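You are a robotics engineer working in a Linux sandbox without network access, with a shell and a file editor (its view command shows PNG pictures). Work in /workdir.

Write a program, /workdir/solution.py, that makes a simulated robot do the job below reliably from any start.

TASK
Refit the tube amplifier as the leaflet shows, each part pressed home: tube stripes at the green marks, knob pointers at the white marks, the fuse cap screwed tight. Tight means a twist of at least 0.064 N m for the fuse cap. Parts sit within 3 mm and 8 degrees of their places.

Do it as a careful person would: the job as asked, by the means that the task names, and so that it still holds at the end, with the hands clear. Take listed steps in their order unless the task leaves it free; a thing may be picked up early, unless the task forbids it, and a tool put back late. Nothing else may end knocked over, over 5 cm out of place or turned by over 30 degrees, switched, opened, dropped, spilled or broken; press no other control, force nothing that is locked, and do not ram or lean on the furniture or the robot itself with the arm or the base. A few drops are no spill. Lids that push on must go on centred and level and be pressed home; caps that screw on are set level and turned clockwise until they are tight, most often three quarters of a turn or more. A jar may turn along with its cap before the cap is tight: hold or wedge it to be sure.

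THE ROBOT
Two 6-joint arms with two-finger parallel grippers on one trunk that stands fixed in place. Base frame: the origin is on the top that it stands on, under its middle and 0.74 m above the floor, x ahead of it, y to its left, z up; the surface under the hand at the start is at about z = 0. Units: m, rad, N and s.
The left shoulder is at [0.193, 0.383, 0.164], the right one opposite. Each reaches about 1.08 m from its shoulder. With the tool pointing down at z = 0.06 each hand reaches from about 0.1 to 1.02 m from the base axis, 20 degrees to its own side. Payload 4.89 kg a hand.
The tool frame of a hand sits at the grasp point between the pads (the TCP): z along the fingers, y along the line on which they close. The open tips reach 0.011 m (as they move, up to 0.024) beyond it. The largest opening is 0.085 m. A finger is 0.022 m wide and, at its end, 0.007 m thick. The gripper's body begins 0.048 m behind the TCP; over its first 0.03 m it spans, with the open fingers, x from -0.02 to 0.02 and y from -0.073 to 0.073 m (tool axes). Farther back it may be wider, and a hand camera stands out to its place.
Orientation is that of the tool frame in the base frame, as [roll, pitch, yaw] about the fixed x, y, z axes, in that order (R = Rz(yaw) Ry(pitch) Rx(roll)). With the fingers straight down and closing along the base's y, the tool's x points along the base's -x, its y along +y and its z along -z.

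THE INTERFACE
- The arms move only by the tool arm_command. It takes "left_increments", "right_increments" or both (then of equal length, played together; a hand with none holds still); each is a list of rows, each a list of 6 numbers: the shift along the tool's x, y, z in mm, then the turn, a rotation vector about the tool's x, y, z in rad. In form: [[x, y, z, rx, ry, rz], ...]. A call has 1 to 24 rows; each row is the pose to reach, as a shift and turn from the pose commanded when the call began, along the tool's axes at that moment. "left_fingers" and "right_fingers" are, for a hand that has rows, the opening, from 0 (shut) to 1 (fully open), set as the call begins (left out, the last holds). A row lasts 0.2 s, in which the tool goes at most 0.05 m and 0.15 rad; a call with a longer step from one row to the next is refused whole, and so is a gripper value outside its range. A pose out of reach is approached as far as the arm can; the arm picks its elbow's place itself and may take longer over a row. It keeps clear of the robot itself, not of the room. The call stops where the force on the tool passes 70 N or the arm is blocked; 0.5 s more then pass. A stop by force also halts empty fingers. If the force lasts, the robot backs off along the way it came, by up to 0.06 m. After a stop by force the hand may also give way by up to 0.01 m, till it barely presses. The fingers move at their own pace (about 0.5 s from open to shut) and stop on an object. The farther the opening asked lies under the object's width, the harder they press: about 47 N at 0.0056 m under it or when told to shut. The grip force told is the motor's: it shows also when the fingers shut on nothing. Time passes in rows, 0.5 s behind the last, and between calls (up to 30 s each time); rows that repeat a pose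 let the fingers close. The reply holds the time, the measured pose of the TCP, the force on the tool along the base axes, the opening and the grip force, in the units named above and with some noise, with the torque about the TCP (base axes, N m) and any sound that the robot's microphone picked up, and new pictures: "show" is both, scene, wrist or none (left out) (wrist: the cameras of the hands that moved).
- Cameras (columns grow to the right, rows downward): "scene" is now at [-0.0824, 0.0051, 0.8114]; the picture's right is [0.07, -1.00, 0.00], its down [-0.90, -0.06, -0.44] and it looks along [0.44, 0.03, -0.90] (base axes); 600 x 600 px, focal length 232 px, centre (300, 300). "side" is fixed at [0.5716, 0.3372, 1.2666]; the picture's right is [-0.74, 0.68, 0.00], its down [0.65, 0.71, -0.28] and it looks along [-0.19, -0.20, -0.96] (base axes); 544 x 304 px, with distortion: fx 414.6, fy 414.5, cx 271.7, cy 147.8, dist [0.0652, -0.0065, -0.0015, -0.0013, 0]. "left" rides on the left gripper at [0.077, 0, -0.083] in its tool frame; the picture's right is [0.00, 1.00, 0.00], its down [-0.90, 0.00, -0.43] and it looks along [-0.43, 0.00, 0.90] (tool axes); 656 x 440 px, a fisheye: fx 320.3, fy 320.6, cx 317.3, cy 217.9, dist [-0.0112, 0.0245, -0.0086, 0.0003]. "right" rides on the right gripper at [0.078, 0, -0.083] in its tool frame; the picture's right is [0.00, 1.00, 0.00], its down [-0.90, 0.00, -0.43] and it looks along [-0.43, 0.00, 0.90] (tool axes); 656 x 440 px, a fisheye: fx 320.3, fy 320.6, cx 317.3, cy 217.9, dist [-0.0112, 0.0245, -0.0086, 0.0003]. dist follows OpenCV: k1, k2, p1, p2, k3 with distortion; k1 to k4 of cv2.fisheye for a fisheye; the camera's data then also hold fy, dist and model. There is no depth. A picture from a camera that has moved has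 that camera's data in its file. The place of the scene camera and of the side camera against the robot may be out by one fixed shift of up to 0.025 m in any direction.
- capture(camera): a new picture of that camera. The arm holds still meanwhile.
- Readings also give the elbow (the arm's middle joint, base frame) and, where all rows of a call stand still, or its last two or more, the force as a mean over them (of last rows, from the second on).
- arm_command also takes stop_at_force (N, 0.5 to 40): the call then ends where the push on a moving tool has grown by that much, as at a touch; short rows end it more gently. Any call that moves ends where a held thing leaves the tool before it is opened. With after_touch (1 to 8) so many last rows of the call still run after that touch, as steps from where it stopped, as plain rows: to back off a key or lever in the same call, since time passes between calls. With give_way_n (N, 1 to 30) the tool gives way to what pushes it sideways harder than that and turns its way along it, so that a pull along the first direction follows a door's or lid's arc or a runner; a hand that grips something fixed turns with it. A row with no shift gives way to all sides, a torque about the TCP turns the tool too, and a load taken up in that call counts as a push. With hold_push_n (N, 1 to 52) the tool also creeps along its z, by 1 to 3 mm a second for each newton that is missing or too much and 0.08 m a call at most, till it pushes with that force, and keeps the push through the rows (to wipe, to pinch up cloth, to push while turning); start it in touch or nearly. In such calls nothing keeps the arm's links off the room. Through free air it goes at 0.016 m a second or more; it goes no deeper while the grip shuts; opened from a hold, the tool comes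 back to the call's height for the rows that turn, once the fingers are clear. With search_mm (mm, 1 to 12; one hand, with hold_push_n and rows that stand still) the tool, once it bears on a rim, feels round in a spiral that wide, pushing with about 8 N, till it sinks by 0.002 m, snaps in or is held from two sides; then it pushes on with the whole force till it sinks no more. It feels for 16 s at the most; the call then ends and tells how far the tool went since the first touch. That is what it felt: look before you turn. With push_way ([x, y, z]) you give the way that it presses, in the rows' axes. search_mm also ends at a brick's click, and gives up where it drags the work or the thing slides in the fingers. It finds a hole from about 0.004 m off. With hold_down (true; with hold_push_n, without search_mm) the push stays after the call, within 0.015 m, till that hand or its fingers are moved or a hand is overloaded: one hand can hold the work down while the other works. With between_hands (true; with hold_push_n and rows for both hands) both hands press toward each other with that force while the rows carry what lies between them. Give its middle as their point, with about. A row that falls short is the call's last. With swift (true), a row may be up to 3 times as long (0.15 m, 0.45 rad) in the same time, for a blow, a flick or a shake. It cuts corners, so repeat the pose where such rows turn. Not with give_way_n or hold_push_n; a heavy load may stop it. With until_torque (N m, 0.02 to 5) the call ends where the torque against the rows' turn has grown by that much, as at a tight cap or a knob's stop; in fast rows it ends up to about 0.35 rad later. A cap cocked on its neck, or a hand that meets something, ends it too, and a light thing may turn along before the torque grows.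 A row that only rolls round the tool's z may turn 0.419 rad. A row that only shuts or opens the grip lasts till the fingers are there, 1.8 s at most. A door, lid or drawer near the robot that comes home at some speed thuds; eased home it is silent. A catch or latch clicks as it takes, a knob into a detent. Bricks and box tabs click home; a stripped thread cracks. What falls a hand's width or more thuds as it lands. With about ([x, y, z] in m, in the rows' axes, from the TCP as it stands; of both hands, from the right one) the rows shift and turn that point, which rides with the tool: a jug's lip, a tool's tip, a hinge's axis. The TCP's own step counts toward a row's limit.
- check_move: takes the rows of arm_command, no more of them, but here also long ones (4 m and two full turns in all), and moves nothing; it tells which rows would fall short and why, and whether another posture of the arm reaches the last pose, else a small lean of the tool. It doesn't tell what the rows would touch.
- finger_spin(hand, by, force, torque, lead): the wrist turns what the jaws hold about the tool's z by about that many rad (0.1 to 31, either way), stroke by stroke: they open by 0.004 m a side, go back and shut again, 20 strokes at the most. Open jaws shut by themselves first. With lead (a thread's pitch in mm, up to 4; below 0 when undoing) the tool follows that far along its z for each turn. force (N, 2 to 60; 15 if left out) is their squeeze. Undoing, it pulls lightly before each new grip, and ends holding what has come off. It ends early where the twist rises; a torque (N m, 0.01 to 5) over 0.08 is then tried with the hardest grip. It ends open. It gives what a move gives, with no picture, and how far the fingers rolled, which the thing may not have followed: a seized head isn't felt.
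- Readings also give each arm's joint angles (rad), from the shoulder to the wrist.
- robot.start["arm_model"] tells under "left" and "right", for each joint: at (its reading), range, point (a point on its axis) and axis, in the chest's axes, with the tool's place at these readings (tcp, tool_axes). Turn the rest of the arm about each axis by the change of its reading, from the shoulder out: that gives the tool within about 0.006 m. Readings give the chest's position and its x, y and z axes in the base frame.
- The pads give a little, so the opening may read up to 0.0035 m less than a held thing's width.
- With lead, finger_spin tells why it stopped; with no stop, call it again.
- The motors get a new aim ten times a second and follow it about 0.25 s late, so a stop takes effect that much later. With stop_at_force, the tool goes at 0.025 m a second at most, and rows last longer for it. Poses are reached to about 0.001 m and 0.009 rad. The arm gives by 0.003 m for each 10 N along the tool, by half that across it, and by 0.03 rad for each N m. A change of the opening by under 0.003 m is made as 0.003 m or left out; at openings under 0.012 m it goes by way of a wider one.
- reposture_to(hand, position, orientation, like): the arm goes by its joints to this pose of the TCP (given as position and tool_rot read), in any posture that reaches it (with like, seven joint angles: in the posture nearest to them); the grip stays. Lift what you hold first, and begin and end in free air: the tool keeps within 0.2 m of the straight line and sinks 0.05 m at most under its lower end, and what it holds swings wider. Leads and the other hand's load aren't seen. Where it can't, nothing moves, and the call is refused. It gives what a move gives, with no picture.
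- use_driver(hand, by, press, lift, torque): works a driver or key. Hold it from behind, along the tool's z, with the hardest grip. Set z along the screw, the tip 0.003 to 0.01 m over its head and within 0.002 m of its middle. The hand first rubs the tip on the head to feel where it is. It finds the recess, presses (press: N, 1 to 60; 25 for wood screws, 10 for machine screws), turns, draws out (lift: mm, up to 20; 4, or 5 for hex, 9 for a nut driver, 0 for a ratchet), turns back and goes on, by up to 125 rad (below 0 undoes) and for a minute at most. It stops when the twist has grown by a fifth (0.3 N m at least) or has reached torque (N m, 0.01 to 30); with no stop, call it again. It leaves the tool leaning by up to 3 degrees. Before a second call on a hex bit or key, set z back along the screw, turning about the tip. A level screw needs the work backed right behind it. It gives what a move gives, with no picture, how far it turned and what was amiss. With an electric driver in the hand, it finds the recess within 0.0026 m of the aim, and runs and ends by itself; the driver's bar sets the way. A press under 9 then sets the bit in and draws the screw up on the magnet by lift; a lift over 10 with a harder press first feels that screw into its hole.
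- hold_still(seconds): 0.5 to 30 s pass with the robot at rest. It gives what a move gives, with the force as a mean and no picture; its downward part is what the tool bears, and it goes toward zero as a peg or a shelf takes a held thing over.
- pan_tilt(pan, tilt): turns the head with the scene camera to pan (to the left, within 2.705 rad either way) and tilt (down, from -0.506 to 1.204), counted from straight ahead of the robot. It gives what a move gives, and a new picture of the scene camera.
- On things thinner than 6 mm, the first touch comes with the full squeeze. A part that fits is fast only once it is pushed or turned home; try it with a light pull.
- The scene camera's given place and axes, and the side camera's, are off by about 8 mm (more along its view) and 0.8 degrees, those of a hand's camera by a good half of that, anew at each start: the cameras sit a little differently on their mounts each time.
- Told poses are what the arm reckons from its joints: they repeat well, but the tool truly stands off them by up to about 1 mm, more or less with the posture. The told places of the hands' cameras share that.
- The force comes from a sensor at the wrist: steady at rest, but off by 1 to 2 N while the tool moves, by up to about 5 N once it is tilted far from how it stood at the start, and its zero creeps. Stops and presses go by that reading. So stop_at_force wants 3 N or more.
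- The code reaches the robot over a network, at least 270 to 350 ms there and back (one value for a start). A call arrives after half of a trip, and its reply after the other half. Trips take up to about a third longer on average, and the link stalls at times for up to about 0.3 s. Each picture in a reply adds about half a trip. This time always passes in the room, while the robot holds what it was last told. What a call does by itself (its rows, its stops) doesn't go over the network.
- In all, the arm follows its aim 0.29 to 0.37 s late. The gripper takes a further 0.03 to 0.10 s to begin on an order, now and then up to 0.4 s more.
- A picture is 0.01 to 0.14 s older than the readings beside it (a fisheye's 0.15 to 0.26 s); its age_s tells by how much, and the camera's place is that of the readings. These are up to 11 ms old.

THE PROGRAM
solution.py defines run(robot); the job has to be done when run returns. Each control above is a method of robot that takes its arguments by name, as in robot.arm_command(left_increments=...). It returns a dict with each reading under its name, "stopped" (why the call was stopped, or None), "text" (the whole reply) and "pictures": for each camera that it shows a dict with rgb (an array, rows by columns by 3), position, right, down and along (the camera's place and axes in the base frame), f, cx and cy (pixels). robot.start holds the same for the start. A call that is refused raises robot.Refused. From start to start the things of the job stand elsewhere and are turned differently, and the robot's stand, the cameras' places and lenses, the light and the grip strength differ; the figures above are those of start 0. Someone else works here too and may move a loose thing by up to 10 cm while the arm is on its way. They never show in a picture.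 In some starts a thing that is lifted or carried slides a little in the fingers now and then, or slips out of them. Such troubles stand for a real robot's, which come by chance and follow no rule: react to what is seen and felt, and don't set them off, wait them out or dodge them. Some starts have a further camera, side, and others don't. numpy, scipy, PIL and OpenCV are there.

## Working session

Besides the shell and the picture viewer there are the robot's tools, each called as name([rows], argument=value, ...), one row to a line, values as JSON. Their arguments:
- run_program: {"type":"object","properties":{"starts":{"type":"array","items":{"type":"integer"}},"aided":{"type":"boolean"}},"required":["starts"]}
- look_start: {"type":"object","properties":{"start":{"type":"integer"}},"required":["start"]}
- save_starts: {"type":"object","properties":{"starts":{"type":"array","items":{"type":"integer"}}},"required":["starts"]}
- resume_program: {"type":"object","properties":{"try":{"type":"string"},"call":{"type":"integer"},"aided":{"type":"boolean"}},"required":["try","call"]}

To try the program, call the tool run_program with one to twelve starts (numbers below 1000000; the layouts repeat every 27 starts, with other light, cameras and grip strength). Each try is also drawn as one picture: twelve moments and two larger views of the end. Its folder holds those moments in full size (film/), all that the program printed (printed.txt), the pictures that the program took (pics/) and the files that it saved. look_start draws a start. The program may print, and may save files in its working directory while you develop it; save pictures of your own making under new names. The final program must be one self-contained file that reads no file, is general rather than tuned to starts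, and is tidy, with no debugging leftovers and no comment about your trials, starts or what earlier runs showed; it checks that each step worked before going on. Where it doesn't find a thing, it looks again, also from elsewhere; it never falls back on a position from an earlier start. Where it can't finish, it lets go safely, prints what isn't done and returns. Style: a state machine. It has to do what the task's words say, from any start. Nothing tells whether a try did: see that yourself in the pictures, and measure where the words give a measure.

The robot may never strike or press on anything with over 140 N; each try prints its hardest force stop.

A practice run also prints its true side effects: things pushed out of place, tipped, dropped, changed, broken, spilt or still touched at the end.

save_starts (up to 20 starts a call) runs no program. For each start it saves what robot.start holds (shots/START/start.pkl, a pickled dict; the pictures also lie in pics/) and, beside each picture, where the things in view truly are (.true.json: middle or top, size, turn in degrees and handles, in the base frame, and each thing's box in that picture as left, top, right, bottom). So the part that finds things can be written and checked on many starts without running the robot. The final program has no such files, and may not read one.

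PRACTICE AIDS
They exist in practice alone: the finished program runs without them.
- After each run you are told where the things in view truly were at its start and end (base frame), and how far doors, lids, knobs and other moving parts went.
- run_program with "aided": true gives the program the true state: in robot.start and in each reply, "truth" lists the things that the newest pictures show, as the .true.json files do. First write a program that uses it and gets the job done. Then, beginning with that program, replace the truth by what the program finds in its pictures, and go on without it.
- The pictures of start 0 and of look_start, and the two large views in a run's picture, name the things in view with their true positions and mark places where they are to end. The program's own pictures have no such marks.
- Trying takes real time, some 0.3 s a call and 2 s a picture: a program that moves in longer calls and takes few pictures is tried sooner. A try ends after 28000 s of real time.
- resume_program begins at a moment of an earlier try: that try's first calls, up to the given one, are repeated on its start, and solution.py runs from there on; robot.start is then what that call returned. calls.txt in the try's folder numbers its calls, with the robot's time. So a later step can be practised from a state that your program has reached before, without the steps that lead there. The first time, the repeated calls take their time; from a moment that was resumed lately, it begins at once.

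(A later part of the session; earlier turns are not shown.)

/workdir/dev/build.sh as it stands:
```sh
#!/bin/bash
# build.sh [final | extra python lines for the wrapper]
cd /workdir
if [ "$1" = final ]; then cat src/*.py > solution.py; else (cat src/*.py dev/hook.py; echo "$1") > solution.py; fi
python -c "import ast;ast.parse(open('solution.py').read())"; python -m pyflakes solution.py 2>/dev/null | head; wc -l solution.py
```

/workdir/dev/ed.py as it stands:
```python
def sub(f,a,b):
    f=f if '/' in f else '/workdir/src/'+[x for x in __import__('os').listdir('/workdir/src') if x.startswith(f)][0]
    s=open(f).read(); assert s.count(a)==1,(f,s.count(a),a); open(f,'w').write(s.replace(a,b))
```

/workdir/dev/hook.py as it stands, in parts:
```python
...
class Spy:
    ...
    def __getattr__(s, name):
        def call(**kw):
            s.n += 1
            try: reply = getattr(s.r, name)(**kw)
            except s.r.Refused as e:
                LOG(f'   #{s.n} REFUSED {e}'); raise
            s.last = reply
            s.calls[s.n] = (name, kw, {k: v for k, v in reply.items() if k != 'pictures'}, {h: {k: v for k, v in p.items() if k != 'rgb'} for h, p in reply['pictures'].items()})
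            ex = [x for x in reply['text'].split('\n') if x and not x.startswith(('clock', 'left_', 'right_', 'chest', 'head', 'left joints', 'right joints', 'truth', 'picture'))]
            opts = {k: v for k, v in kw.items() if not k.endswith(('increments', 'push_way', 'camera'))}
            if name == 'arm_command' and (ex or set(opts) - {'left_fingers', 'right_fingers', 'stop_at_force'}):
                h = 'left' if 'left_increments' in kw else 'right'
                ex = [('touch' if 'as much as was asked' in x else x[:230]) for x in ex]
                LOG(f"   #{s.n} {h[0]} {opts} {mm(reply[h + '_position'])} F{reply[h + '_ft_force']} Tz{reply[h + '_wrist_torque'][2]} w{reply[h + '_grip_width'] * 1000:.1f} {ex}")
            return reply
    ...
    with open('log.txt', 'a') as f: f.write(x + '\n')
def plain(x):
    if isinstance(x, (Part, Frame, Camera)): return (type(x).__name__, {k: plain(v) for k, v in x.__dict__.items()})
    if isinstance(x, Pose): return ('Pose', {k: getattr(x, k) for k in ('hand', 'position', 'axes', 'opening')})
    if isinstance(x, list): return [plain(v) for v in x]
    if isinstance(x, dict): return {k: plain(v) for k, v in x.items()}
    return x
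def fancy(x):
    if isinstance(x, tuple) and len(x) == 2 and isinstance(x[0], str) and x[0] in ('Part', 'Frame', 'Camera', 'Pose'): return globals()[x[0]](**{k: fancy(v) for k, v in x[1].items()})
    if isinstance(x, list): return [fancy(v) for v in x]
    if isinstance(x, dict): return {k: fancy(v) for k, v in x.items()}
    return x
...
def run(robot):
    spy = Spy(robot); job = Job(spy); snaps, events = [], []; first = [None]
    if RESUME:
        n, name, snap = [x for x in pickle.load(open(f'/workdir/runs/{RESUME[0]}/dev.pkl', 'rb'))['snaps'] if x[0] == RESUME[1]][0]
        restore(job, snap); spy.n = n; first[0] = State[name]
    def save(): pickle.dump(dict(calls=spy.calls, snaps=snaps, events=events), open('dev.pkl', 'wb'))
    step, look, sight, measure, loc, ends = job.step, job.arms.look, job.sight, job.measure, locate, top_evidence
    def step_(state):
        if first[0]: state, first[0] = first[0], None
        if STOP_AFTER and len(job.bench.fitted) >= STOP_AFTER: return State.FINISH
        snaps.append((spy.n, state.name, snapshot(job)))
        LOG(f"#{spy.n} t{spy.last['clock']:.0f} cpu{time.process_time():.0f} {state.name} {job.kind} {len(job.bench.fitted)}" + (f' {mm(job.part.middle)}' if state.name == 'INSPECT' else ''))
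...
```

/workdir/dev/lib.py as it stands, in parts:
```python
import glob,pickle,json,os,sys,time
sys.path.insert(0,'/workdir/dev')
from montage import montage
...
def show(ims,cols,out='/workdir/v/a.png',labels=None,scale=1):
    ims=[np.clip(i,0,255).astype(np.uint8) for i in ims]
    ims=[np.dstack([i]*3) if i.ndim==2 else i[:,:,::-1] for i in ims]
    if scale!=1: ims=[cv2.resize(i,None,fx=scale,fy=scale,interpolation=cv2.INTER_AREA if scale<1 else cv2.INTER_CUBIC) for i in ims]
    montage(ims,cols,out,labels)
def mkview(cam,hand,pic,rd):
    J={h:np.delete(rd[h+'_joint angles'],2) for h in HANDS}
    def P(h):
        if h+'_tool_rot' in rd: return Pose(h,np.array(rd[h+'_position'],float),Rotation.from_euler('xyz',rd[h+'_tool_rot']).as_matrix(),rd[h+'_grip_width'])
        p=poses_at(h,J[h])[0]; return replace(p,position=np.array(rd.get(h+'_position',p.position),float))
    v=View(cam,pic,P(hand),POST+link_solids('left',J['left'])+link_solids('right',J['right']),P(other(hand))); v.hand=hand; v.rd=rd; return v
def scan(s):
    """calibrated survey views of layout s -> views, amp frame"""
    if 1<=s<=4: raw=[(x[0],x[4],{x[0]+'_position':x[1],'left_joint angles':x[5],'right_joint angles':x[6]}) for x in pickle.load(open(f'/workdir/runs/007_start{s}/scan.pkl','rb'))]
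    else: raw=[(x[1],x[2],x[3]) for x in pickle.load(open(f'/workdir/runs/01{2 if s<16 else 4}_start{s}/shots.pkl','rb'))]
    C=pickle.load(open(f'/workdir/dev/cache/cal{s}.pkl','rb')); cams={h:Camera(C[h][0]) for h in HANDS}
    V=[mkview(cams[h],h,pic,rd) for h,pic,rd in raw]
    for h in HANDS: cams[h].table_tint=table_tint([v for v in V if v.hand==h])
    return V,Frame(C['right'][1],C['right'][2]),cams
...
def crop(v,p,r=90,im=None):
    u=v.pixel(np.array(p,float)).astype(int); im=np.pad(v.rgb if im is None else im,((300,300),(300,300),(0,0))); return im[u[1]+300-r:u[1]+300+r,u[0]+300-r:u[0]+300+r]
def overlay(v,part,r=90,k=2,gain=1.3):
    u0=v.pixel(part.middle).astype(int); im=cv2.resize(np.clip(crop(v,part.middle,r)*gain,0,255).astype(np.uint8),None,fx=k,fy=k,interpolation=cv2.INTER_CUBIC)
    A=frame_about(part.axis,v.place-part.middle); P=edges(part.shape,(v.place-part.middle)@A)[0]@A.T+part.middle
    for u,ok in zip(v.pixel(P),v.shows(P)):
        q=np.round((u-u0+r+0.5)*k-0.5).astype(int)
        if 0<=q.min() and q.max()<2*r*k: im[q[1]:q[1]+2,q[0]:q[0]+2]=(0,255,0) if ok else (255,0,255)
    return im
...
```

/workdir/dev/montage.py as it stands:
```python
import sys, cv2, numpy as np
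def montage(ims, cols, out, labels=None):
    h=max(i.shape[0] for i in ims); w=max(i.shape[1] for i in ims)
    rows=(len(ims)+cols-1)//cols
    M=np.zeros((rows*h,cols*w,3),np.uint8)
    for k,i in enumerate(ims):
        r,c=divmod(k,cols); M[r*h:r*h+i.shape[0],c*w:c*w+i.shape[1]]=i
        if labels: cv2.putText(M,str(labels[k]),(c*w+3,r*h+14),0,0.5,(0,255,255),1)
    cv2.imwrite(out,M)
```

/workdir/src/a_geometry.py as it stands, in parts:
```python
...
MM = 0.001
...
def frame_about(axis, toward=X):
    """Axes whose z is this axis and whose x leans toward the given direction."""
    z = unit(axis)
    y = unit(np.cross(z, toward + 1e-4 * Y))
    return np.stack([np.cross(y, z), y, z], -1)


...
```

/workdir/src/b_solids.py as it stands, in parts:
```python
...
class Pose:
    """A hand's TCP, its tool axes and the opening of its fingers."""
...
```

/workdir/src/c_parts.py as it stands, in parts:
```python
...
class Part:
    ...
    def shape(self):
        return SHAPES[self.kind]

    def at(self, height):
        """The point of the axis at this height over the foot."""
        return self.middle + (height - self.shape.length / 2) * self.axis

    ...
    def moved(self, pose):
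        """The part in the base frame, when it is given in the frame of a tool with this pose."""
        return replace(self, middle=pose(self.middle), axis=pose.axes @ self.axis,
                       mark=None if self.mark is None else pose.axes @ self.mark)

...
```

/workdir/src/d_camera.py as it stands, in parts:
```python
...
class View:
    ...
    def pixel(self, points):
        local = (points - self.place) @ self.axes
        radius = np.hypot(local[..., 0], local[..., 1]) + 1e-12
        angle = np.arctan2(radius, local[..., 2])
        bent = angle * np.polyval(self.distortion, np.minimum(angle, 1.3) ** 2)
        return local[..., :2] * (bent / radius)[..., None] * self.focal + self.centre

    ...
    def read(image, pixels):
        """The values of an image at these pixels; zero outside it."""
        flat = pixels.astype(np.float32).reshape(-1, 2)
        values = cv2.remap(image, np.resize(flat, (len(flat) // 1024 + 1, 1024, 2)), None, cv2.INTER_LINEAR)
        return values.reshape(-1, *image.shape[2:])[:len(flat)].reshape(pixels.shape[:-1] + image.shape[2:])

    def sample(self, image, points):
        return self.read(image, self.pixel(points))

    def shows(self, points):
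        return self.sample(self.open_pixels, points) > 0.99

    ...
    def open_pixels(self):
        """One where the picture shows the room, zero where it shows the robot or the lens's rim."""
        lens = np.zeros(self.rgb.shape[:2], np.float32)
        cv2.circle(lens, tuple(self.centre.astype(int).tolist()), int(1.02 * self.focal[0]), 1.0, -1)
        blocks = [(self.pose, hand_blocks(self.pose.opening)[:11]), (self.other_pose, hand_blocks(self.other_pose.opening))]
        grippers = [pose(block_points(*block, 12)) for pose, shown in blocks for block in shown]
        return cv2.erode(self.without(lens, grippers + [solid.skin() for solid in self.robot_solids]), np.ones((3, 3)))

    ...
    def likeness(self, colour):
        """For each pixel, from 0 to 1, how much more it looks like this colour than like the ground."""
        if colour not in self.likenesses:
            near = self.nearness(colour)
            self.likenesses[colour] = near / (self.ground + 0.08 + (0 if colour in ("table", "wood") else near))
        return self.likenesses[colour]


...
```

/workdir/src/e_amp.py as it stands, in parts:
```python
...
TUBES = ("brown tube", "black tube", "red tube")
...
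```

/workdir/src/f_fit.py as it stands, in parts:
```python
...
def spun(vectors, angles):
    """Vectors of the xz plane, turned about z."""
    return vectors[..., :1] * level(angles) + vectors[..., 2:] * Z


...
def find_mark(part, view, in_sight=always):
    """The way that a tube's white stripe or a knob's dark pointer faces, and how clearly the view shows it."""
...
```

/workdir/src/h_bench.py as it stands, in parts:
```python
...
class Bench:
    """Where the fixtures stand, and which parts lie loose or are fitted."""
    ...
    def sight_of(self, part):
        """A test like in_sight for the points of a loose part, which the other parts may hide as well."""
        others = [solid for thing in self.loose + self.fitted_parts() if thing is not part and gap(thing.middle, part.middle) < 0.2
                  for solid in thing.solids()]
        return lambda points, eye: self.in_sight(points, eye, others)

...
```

```bash
cd /workdir && grep -v '\[' v/mon.txt | grep -v -e versions.py -e process_api -e 'sleep 30' -e 'ps -eo' -e 'cut -c' -e 'head -14' -e 'dev/fd' -e 'while true' -e RSS -e binary_backend | head -30; cat runs/016_start0/log.txt | tail -12; ls runs/016_start0
```

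```text
18:33:45
18:34:15
18:34:46
18:35:16
18:35:46
18:36:16
18:36:46
18:37:16
18:37:46
   missing [] mem639
!! Traceback (most recent call last):
  File "solution.py", line 2143, in run
    try: job.run()
         ~~~~~~~^^
  File "solution.py", line 1676, in run
    state = self.step(state)
  File "solution.py", line 2121, in step_
    LOG(f"#{spy.n} t{spy.last['clock']:.0f} cpu{time.process_time():.0f} {state.name} {job.kind} {len(job.bench.fitted)}" + (f' {mm(job.part.middle)}' if state.name == 'INSPECT' else ''))
                     ~~~~~~~~^^^^^^^^^
KeyError: 'clock'

calls.txt
dev.pkl
film
film.png
log.txt
pics
printed.txt
solution.py
```

```bash
cd /workdir && pkill -f 'while true; do (date' ; cat > /tmp/e.py <<'EOF'
import sys; sys.path.insert(0,'/workdir/dev')
from ed import sub
sub('d','''        """The values of an image at these pixels; zero outside it."""
        flat = pixels.astype(np.float32).reshape(-1, 2)
        values = cv2.remap(image, np.resize(flat, (len(flat) // 1024 + 1, 1024, 2)), None, cv2.INTER_LINEAR)
''','''        """The values of an image at these pixels; zero outside it.  An image of bytes holds values from 0 to 1."""
        flat = pixels.astype(np.float32).reshape(-1, 2)
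        values = cv2.remap(image, np.resize(flat, (len(flat) // 1024 + 1, 1024, 2)), None, cv2.INTER_LINEAR)
        if image.dtype == np.uint8:
            values = values / np.float32(255)
''')
sub('d','''        lens = np.zeros(self.rgb.shape[:2], np.float32)
        cv2.circle(lens, tuple(self.centre.astype(int).tolist()), int(1.02 * self.focal[0]), 1.0, -1)''','''        lens = np.zeros(self.rgb.shape[:2], np.uint8)
        cv2.circle(lens, tuple(self.centre.astype(int).tolist()), int(1.02 * self.focal[0]), 255, -1)''')
sub('d','''            self.likenesses[colour] = near / (self.ground + 0.08 + (0 if colour in ("table", "wood") else near))''',
'''            share = near / (self.ground + 0.08 + (0 if colour in ("table", "wood") else near))
            self.likenesses[colour] = np.rint(255 * share).astype(np.uint8)''')
sub('/workdir/dev/hook.py',"t{spy.last['clock']:.0f}","t{job.arms.reading['clock']:.0f}")
EOF
python /tmp/e.py; grep -n "likeness(\|open_pixels" src/*.py | cut -c1-170; cat dev/t9.py
```

```text
src/d_camera.py:83:        return self.sample(self.open_pixels, points) > 0.99
src/d_camera.py:95:    def open_pixels(self):
src/d_camera.py:125:    def likeness(self, colour):
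src/f_fit.py:85:                image, chosen = view.likeness(colour), self.colours == colour
src/f_fit.py:89:    def spot_likeness(self, middles, turns):
src/f_fit.py:90:        return self.view.sample(self.view.likeness(self.telling), middles[:, None] + self.spots @ turns)
src/f_fit.py:119:        likeness = np.hstack([e.spot_likeness(middles, turns) for e in evidence])
src/f_fit.py:181:                a, b, image = view.pixel(inside), view.pixel(outside), view.likeness(colour)
src/f_fit.py:182:                both = view.read(view.open_pixels, a) * view.read(view.open_pixels, b)
src/f_fit.py:225:        return side * slant * (1 - 2 * view.sample(view.likeness("blue"), end + 5 * MM * circle).mean())
src/g_find.py:28:            seen = view.read(view.without(view.open_pixels, [solid.skin() for solid in solids]), pixels) > 0.99
src/g_find.py:46:                total[where] += weight * view.read(view.likeness(name), pixels)
from lib import *
from multiprocessing import Pool
def one(s):
    V,amp,_=scan(s); t=time.process_time(); b=Bench(amp); b.survey(V); T=truth(s); out=[]
    for o in T:
        k=NAME[o['name']]; c=np.array(o['centre']); m=min([p for p in b.loose if p.kind==k],key=lambda p:gap(p.middle,c),default=None)
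        e=np.linalg.norm(m.middle-c)*1000 if m else 999
        if e>3: out.append((k,o['centre'],round(float(e),1),m and round(m.score,2)))
    pickle.dump((b.amplifier.__dict__,b.rack.__dict__,b.leaflet.__dict__,[p.__dict__ for p in b.loose],b.top,b.bare),open(f'cache/bench{s}.pkl','wb'))
    M={k:b.missing(k) for k in SEATS if b.missing(k)}
    if M or out: print(s,round(time.process_time()-t,1),M,out,flush=True)
if __name__=='__main__':
    Pool(2).map(one,[int(a) for a in sys.argv[1:]] or range(27),1)pkill: regex error: Unmatched ( or \(
```

```bash
cd /workdir && kill 4221; export OMP_NUM_THREADS=1 OPENBLAS_NUM_THREADS=1; dev/build.sh; cd dev; time python t9.py 0 1 2 3
```

```text
2149 solution.py
0 18.5 {} [('shield can', [0.528, -0.452, 0.019], 4.2, 0.56)]
real	0m38.868s
user	1m14.948s
sys	0m1.375s
```

run_program(starts=[0], aided=true)

```text
start 0: the program ran to its end; ended at 517 s after 190 calls; force stops 0; side effects: none; picture: runs/017_start0/film.png
truly, at the start (base frame, m): cartridge fuse middle [0.25, 0.322, 0.02], turned -98.0 degrees; brown based tube middle [0.563, 0.341, 0.02], turned 46.0 degrees; blue capacitor middle [0.514, -0.219, 0.015], turned 169.0 degrees; blue capacitor middle [0.535, 0.003, 0.015], turned 180.0 degrees; black based tube middle [0.399, 0.435, 0.055], turned -128.0 degrees; black based tube middle [0.381, 0.305, 0.055], turned -86.0 degrees; black based tube middle [0.325, 0.379, 0.055], turned -63.0 degrees; black based tube middle [0.268, 0.453, 0.055], turned -113.0 degrees; red based tube middle [0.333, 0.444, 0.042], turned -73.0 degrees; shield can middle [0.528, -0.299, 0.019], turned -165.0 degrees; red based tube middle [0.316, 0.313, 0.042], turned -133.0 degrees; shield can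 middle [0.422, -0.219, 0.019], turned -78.0 degrees; red based tube middle [0.259, 0.388, 0.042], turned -90.0 degrees; shield can middle [0.528, -0.452, 0.019], turned 146.0 degrees; pointer knob middle [0.215, -0.161, 0.01], turned 94.0 degrees; pointer knob middle [0.086, -0.162, 0.01], turned -51.0 degrees
truly, at the end (base frame, m): brown based tube middle [0.389, 0.369, 0.065], turned -167.0 degrees; blue capacitor middle [0.514, -0.219, 0.015], turned 169.0 degrees; blue capacitor middle [0.535, 0.003, 0.015], turned 180.0 degrees; black based tube middle [0.399, 0.435, 0.055], turned -128.0 degrees; black based tube middle [0.381, 0.305, 0.055], turned -86.0 degrees; black based tube middle [0.324, 0.379, 0.055], turned -63.0 degrees; black based tube middle [0.268, 0.453, 0.055], turned -113.0 degrees; red based tube middle [0.333, 0.444, 0.042], turned -73.0 degrees; shield can middle [0.528, -0.299, 0.019], turned -165.0 degrees; red based tube middle [0.316, 0.313, 0.042], turned -133.0 degrees; shield can middle [0.422, -0.219, 0.019], turned -78.0 degrees; red based tube middle [0.259, 0.388, 0.042], turned -90.0 degrees; shield can middle [0.528, -0.452, 0.019], turned 146.0 degrees; pointer knob middle [0.215, -0.161, 0.01], turned 94.0 degrees; pointer knob middle [0.086, -0.162, 0.01], turned -51.0 degrees; pointer knob middle [0.119, -0.276, 0.01], turned 127.0 degrees
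```

```bash
cd /workdir; cut -c1-220 runs/017_start0/log.txt | head -120
```

```text
#0 t0 cpu0 SURVEY brown tube 0
   missing [] mem441
#50 t99 cpu19 CHOOSE brown tube 0
#50 t99 cpu20 INSPECT brown tube 0 (562.3 341.4 20.4)
   #52 sight l True d(0.5 0.0 0.1) s0.60 ax-59.4 markNone | err(-0.2 0.4 0.5) yaw46.0 tilt86
#52 t120 cpu20 PICK brown tube 0
   #55 sight l True d(0.2 -0.1 -0.1) s0.64 ax-60.0 markNone | err(-0.1 0.3 0.4) yaw46.0 tilt86
#58 t133 cpu20 ASSESS brown tube 0
   #59 measure l foot(23.4 0.5 11.7) d(-1.1 0.5 1.3) ax(-994.3 -0.2 -106.6) s0.43 markNone worldNone | err(0.5 -0.2 0.6) yaw46.0 tilt86
#59 t133 cpu20 PASS_OVER brown tube 0
   #63 measure l foot(24.2 0.4 10.4) d(0.8 -0.0 -1.3) ax(-995.5 -0.1 -94.9) s0.34 mark-72.9 world113.9 | err(0.4 -0.1 1.3) yaw69.0 tilt47
#69 t160 cpu20 ASSESS brown tube 0
   #70 measure r foot(0.3 -0.2 83.7) d(1.0 -0.2 -0.8) ax(-38.9 5.5 -999.2) s0.43 markNone worldNone | err(1.3 -1.3 0.9) yaw69.0 tilt47
#70 t160 cpu21 ALIGN brown tube 0
   locate n9 d(0.4 0.2 0.0) a0.02
   locate n4 d(-0.1 0.2 0.0) a0.01
   #76 measure r foot(0.2 -0.1 84.1) d(-0.1 0.1 0.4) ax(-46.9 -2.9 -998.9) s0.47 markNone worldNone | err(0.8 0.5 0.2) yaw148.0 tilt1
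#76 t174 cpu21 ENTER brown tube 0
   #78 r {'stop_at_force': 5} (418.5 50.9 153.6) F[0.0, 0.1, 1.0] Tz0.02 w42.8 ['touch']
   depth 1.5
#78 t179 cpu21 PRESS brown tube 0
   #79 r {'hold_push_n': 14} (418.6 51.0 153.6) F[-2.3, -2.1, 16.3] Tz0.02 w42.8 []
   #80 r {'hold_push_n': 14, 'search_mm': 3} (416.6 51.0 152.9) F[-1.0, 2.9, 9.4] Tz0.05 w42.5 ['the right tool went since the first touch: [-0.0023, 0.0002, -0.0006]']
!! Setback: the brown tube did not go into its seat.
   depth -7.5
#81 t200 cpu21 RECOVER brown tube 0
#82 t201 cpu21 ASSESS brown tube 0
   #83 measure r foot(-1.1 -1.6 84.8) d(-1.3 -1.5 0.7) ax(-34.3 16.2 -999.3) s0.46 markNone worldNone | err(1.7 1.0 -0.5) yaw149.0 tilt3
#83 t201 cpu21 ALIGN brown tube 0
   locate n4 d(0.1 -0.1 0.0) a0.04
   #86 measure r foot(-1.2 -2.5 83.8) d(-0.1 -0.9 -1.0) ax(-27.6 26.0 -999.3) s0.47 markNone worldNone | err(0.9 -0.1 1.5) yaw149.0 tilt2
#86 t206 cpu21 ENTER brown tube 0
   #88 r {'stop_at_force': 5} (419.1 51.0 153.1) F[0.1, -0.7, 0.8] Tz0.03 w42.5 ['touch']
   depth 1.7
#88 t210 cpu21 PRESS brown tube 0
   #89 r {'hold_push_n': 14} (419.6 50.9 153.3) F[-1.3, -2.6, 15.9] Tz0.03 w42.5 []
   #90 r {'hold_push_n': 14, 'search_mm': 3} (418.0 49.7 151.9) F[-0.4, 2.6, 9.1] Tz0.08 w41.6 ['the right tool went since the first touch: [-0.0018, -0.0014, -0.0014]']
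!! Setback: the brown tube did not go into its seat.
   depth -7.6
#91 t231 cpu21 RECOVER brown tube 0
#92 t233 cpu21 ASSESS brown tube 0
   #93 measure r foot(-0.5 -5.2 83.0) d(0.7 -2.7 -0.8) ax(-29.2 58.4 -997.9) s0.39 markNone worldNone | err(1.2 0.5 0.9) yaw149.0 tilt5
#93 t233 cpu22 ALIGN brown tube 0
   locate n4 d(0.1 0.0 0.0) a0.03
   #96 measure r foot(0.5 -6.6 81.9) d(1.0 -1.3 -1.1) ax(-37.4 80.0 -996.1) s0.46 markNone worldNone | err(0.2 0.2 1.6) yaw148.0 tilt2
#96 t237 cpu22 ENTER brown tube 0
   #98 r {'stop_at_force': 5} (420.2 51.0 152.2) F[-0.1, 0.1, 0.8] Tz-0.01 w41.6 ['touch']
   depth 1.1
#98 t241 cpu22 PRESS brown tube 0
   #99 r {'hold_push_n': 14} (420.3 51.1 152.2) F[-2.7, -2.5, 16.2] Tz-0.02 w41.6 []
   #100 r {'hold_push_n': 14, 'search_mm': 3} (418.4 50.7 151.8) F[3.9, 1.0, 7.7] Tz0.02 w41.2 ['the right tool went since the first touch: [-0.002, -0.0002, -0.0006]']
!! Setback: the brown tube did not go into its seat.
   depth -7.0
#101 t262 cpu22 RECOVER brown tube 0
#102 t264 cpu22 ASSESS brown tube 0
   #103 measure r foot(-0.0 -7.1 81.3) d(-0.5 -0.6 -0.6) ax(-26.9 90.4 -995.5) s0.49 markNone worldNone | err(0.9 0.6 1.8) yaw149.0 tilt1
#103 t264 cpu22 ALIGN brown tube 0
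   locate n4 d(-0.2 0.1 0.0) a0.02
   #106 measure r foot(-0.0 -7.6 80.7) d(-0.0 -0.4 -0.7) ax(-25.3 98.9 -994.8) s0.48 markNone worldNone | err(0.3 0.3 2.8) yaw148.0 tilt1
#106 t268 cpu22 ENTER brown tube 0
   #108 r {'stop_at_force': 5} (420.4 50.2 151.9) F[0.0, 0.3, 0.7] Tz-0.01 w41.2 ['touch']
   depth 0.2
#108 t272 cpu22 PRESS brown tube 0
   #109 r {'hold_push_n': 14} (420.4 50.2 151.9) F[-2.9, -2.2, 16.2] Tz0.0 w41.2 []
   #110 r {'hold_push_n': 14, 'search_mm': 3} (418.9 49.7 151.6) F[-1.6, -0.8, 7.2] Tz0.03 w41.2 ['the right tool went since the first touch: [-0.0019, -0.0004, -0.0004]']
!! Setback: the brown tube did not go into its seat.
   depth -8.9
#111 t293 cpu22 RECOVER brown tube 0
#112 t294 cpu22 ASSESS brown tube 0
   #113 measure r foot(0.3 -7.6 79.8) d(0.4 -0.1 -0.8) ax(-26.6 100.9 -994.5) s0.49 markNone worldNone | err(0.5 0.6 2.9) yaw149.0 tilt0
#113 t294 cpu22 ALIGN brown tube 0
   locate n4 d(0.3 -0.0 0.0) a0.03
   #116 measure r foot(0.6 -7.9 79.5) d(0.2 -0.2 -0.4) ax(-22.2 104.5 -994.3) s0.51 markNone worldNone | err(0.1 0.4 2.9) yaw148.0 tilt0
#116 t298 cpu22 ENTER brown tube 0
   #118 r {'stop_at_force': 5} (420.5 49.7 151.8) F[0.0, -0.4, 0.8] Tz0.02 w41.2 ['touch']
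   depth -0.9
#118 t302 cpu22 PRESS brown tube 0
   #119 r {'hold_push_n': 14} (420.8 49.8 151.8) F[-3.2, -2.6, 16.2] Tz0.02 w41.2 []
   #120 r {'hold_push_n': 14, 'search_mm': 3} (418.2 50.5 151.5) F[0.5, -9.6, 9.8] Tz-0.06 w41.2 ['the right tool went since the first touch: [-0.0027, 0.0009, -0.0004]']
!! Setback: the brown tube did not go into its seat.
   depth -8.1
#121 t323 cpu22 RECOVER brown tube 0
#122 t325 cpu23 ASSESS brown tube 0
   #123 measure r foot(0.1 -7.7 79.6) d(-0.5 0.2 0.2) ax(-19.6 103.3 -994.5) s0.50 markNone worldNone | err(-0.7 0.1 3.3) yaw148.0 tilt1
#123 t325 cpu23 ALIGN brown tube 0
   locate n4 d(-0.2 0.0 0.0) a0.04
   #126 measure r foot(0.5 -8.2 79.1) d(0.4 -0.4 -0.5) ax(-18.5 107.9 -994.0) s0.51 markNone worldNone | err(-1.2 0.4 3.2) yaw148.0 tilt0
#126 t329 cpu23 ENTER brown tube 0
   #128 r {'stop_at_force': 5} (421.2 49.9 151.8) F[0.2, -0.1, 0.7] Tz0.03 w41.2 ['touch']
   depth -1.2
#128 t333 cpu23 PRESS brown tube 0
   #129 r {'hold_push_n': 14} (421.3 50.0 151.8) F[-2.7, -2.6, 16.2] Tz0.0 w41.2 []
   #130 r {'hold_push_n': 14, 'search_mm': 3} (418.2 50.9 151.5) F[2.5, -1.4, 8.0] Tz-0.06 w41.2 ['the right tool went since the first touch: [-0.0029, 0.0011, -0.0003]']
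!! Setback: the brown tube did not go into its seat.
   depth -7.5
#131 t354 cpu23 RECOVER brown tube 0
#132 t356 cpu23 ASSESS brown tube 0
   #133 measure r foot(-2.3 -7.9 78.8) d(-2.8 0.2 -0.3) ax(22.4 106.3 -994.1) s0.48 markNone worldNone | err(-0.3 0.9 3.7) yaw147.0 tilt2
#133 t356 cpu23 ALIGN brown tube 0
   locate n4 d(0.4 -0.2 0.0) a0.04
   #136 measure r foot(-2.5 -8.2 78.7) d(-0.1 -0.3 -0.1) ax(26.7 112.3 -993.3) s0.51 markNone worldNone | err(-0.2 0.7 4.3) yaw147.0 tilt0
#136 t360 cpu23 ENTER brown tube 0
   #138 r {'stop_at_force': 5} (422.1 49.6 151.6) F[-0.2, -0.6, 0.6] Tz0.01 w41.2 ['touch']
   depth -1.3
#138 t364 cpu23 PRESS brown tube 0
   #139 r {'hold_push_n': 14} (421.9 49.6 151.6) F[-3.5, -2.6, 14.5] Tz0.02 w41.2 []
   #140 r {'hold_push_n': 14, 'search_mm': 3} (421.3 42.7 150.8) F[-0.3, -0.9, 0.9] Tz-0.03 w41.2 ['the right tool went since the first touch: [-0.0007, -0.007, -0.0009]', 'stopped in row 3 (right hand): it sank and bear
!! Setback: the brown tube did not go into its seat.
   depth -11.6
#141 t376 cpu23 RECOVER brown tube 0
#142 t378 cpu23 ASSESS brown tube 0
   #143 measure r foot(-2.1 -8.3 79.4) d(0.3 -0.1 0.7) ax(20.6 116.2 -993.0) s0.49 markNone worldNone | err(-0.2 0.5 2.9) yaw147.0 tilt1
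#143 t378 cpu23 ALIGN brown tube 0
   locate n4 d(-0.4 -0.0 0.0) a0.04
   #146 measure r foot(-1.7 -8.2 78.7) d(0.4 0.1 -0.7) ax(16.2 113.9 -993.4) s0.52 markNone worldNone | err(-1.0 0.7 3.7) yaw148.0 tilt1
#146 t382 cpu24 ENTER brown tube 0
   #148 r {'stop_at_force': 5} (421.6 49.7 151.4) F[-0.7, -0.3, 1.2] Tz0.01 w41.2 ['touch']
   depth -1.2
#148 t386 cpu24 PRESS brown tube 0
   #149 r {'hold_push_n': 14} (421.7 49.7 151.4) F[-2.9, -2.2, 14.3] Tz0.01 w41.2 []
```

```bash
cd /workdir && ls runs/017_start0/pics | grep png | sed -n 20,40p | tr '\n' ' '; cat > dev/rl.py <<'EOF'
"""helpers for the folders of dev runs"""
from lib import *
_src=open('/workdir/dev/hook.py').read(); exec(_src[_src.index('def plain'):_src.index('TNAME')])
from PIL import Image
class Run:
    def __init__(s,name):
        s.dir=glob.glob(f'/workdir/runs/{name}')[0]; D=pickle.load(open(s.dir+'/dev.pkl','rb')); s.calls,s.snaps,s.events=D['calls'],D['snaps'],D['events']
        s.cams=fancy(s.snaps[-1][2]['cameras']); s.first=min(s.calls)
        s.caps=[n for n,c in sorted(s.calls.items()) if c[3]]
        s.files=sorted(f for f in glob.glob(s.dir+'/pics/*.png') if not os.path.basename(f).startswith('000'))
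    def reading(s,n):
        return next(s.calls[k][2] for k in range(n,s.first-1,-1) if k in s.calls and 'clock' in s.calls[k][2])
    def view(s,n):
        (h,pic),=s.calls[n][3].items(); f=s.files[len(s.files)-len(s.caps)+s.caps.index(n)]; assert h in f
        v=mkview(s.cams[h],h,dict(pic,rgb=np.array(Image.open(f).convert('RGB'))),s.reading(n)); v.n=n; return v
    def snap(s,n):
        return fancy([x for x in s.snaps if x[0]<=n][-1][2])
    def bench(s,n):
        b=Bench(None); b.__dict__.update(s.snap(n)['bench']); return b
    def event(s,n):
        return [[fancy(x) for x in e] for e in s.events if n in e[1]][-1]
    def part(s,n):
        e=s.event(n)
        if e[0]=='sight': return e[3]
        rd=s.reading(n); h=e[2]
        return e[4].moved(Pose(h,np.array(rd[h+'_position']),Rotation.from_euler('xyz',rd[h+'_tool_rot']).as_matrix()))
    def truth(s,n): return s.calls[n][2].get('truth',[])
if __name__=='__main__':
    R=Run(sys.argv[1]); mode=sys.argv[2]; ns=[int(a) for a in sys.argv[3:]]
    if mode=='full': show([R.view(n).rgb for n in ns],2 if len(ns)<5 else 3,labels=[str(n) for n in ns],scale=1 if len(ns)<5 else 0.75)
    else: show([overlay(R.view(n),R.part(n),r=int(mode),k=max(1,200//int(mode))) for n in ns],4,labels=[str(n) for n in ns])
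EOF
cd dev; python rl.py 017_start0 full 59 62 63 70
```

```text
048_left.png 051_left.png 055_left.png 058_left.png 060_left.png 063_left.png 065_left.png 068_left.png 071_left.png 076_left.png 080_left.png 081_right.png 090_right.png 094_right.png 097_right.png 106_right.png 109_right.png 118_right.png 121_right.png 130_right.png 133_right.png 
```

View /workdir/v/a.png

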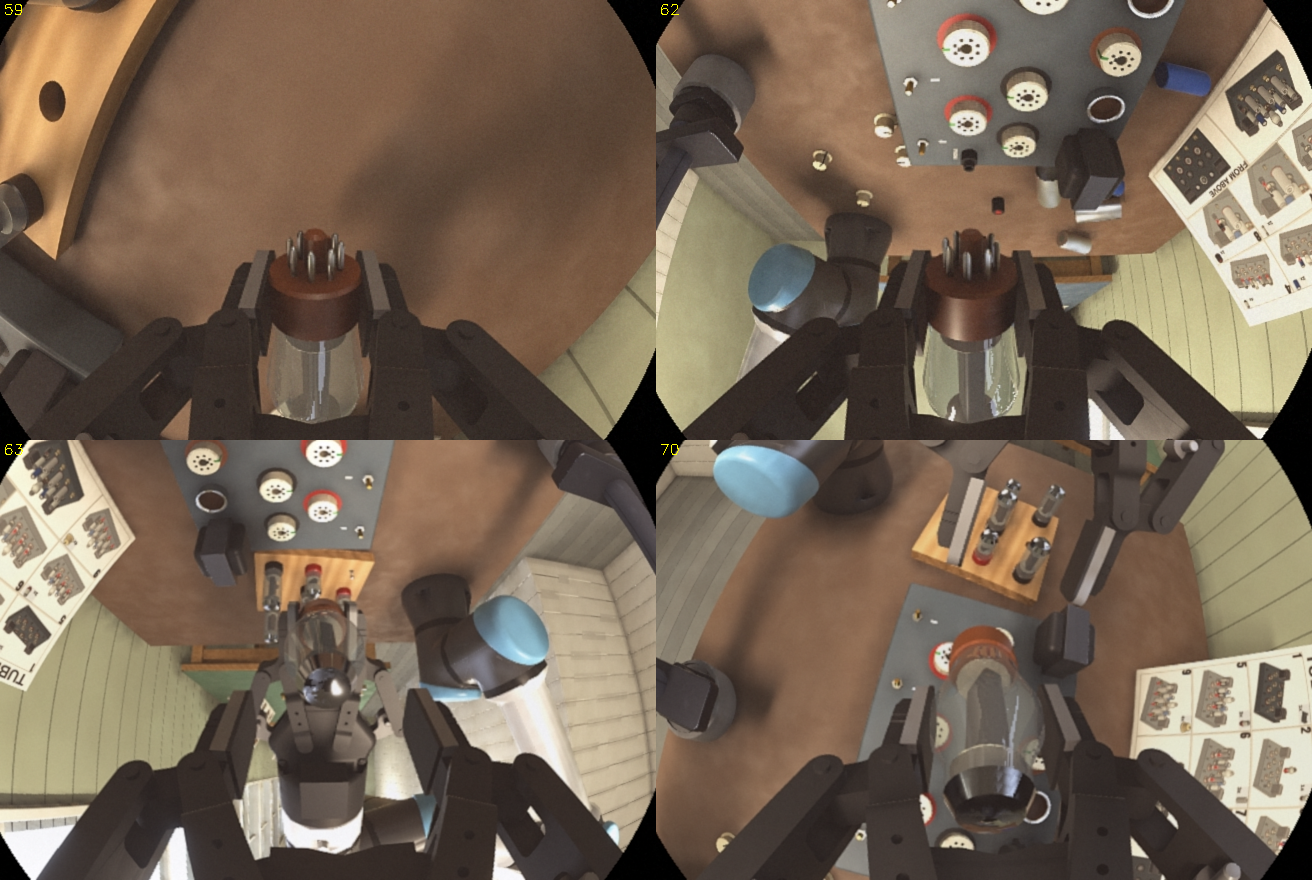

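```bash
cd /workdir/dev && cat > /tmp/t.py <<'EOF'
from rl import *
R=Run('017_start0'); p=R.part(63)
ims=[]
for n in (62,63,70,76):
    v=R.view(n); q=p if n<64 else R.part(n); m,s=find_mark(q,v); print(n,s,m.round(2), (m@v.tool).round(2))
    c=q.at(0.024); im=cv2.resize(crop(v,c,50),None,fx=6,fy=6,interpolation=cv2.INTER_CUBIC).astype(float)*1.4
    u=(v.pixel(c+m*0.0163)-v.pixel(c).astype(int)+50.5)*6; cv2.circle(im,tuple(u.astype(int).tolist()),6,(0,255,0),1); ims.append(im)
show(ims,2)
EOF
PYTHONPATH=. python /tmp/t.py
```

```text
Traceback (most recent call last):
  File "/tmp/t.py", line 1, in <module>
    from rl import *
  File "/workdir/dev/rl.py", line 2, in <module>
    from lib import *
  File "/workdir/dev/lib.py", line 3, in <module>
    from montage import montage
  File "/workdir/dev/montage.py", line 1, in <module>
    import sys, cv2, numpy as np
ModuleNotFoundError: No module named 'cv2'
```

```bash
cd /workdir/dev && echo $PYTHONPATH; cp /tmp/t.py tmp.py; python tmp.py
```

```text
62 0.6480448047320047 [-0.3   0.67  0.68] [ 0.09 -0.29 -0.95]
63 0.08156435357199776 [ 0.25 -0.68 -0.69] [ 0.97 -0.25  0.01]
70 0.03376407093471945 [-0.35  0.63  0.7 ] [ 1.   -0.05 -0.04]
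76 0.0 [ 1.    0.05 -0.01] [-1.    0.05  0.05]
```

View /workdir/v/a.png

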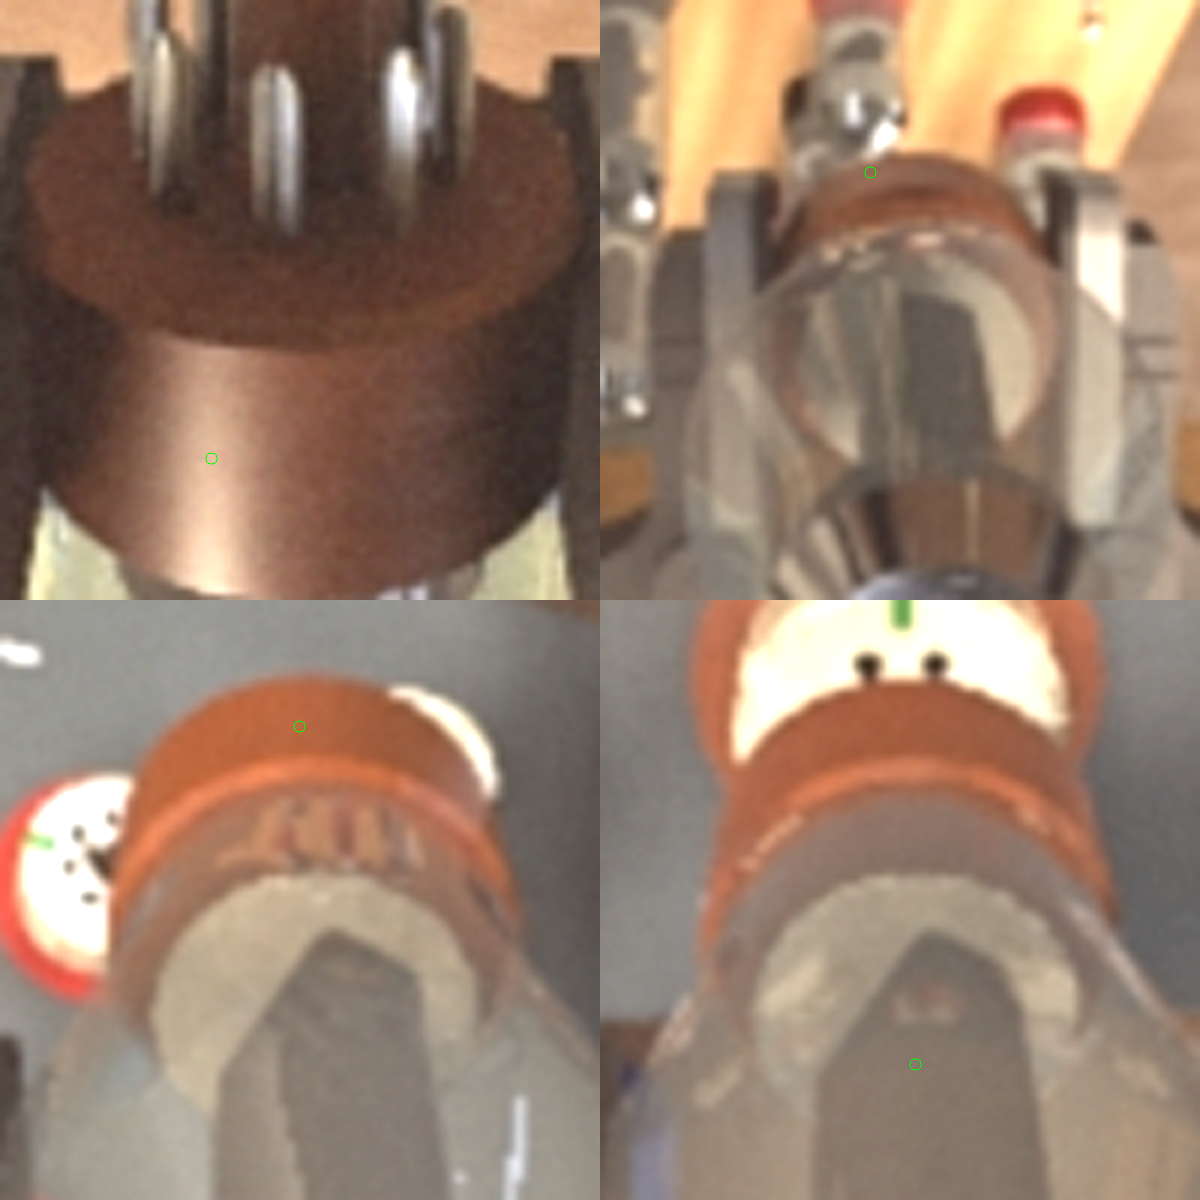

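```bash
cd /workdir/dev && cat > tmp.py <<'EOF'
from rl import *
# unwrapped bases of lying brown tubes from their nearest survey views
def unwrap(part,view):
    shape=part.shape; axes=frame_about(part.axis,view.place-part.middle); base=shape.colours.index('glass')
    line=np.linspace(shape.corners[base-1]-2*MM*Z,shape.corners[base]+2*MM*Z,50); a=np.radians(np.arange(-90,91))
    P=part.middle+spun(line[:,None],a)@axes.T
    return view.sample(view.rgb.astype(np.float32),P)*1.3
ims=[];L=[]
for s in range(0,27):
    b=bench(s); V,_,_=scan(s)
    for p in b.loose:
        if p.kind=='brown tube' or (p.kind in TUBES and not p.is_upright and s%3==0):
            W=sorted([v for v in V if v.shows(p.at(0.022)[None])[0]],key=lambda v:np.linalg.norm(v.place-p.middle))[:4]
            S=[find_mark(p,v,b.sight_of(p))[1] for v in W]; k=int(np.argmax(S))
            ims.append(unwrap(p,W[k])); L.append(f'{s} {S[k]:.2f} {int(p.is_upright)}')
show(ims,6,labels=L)
EOF
python tmp.py
```

```text
(no output)
```

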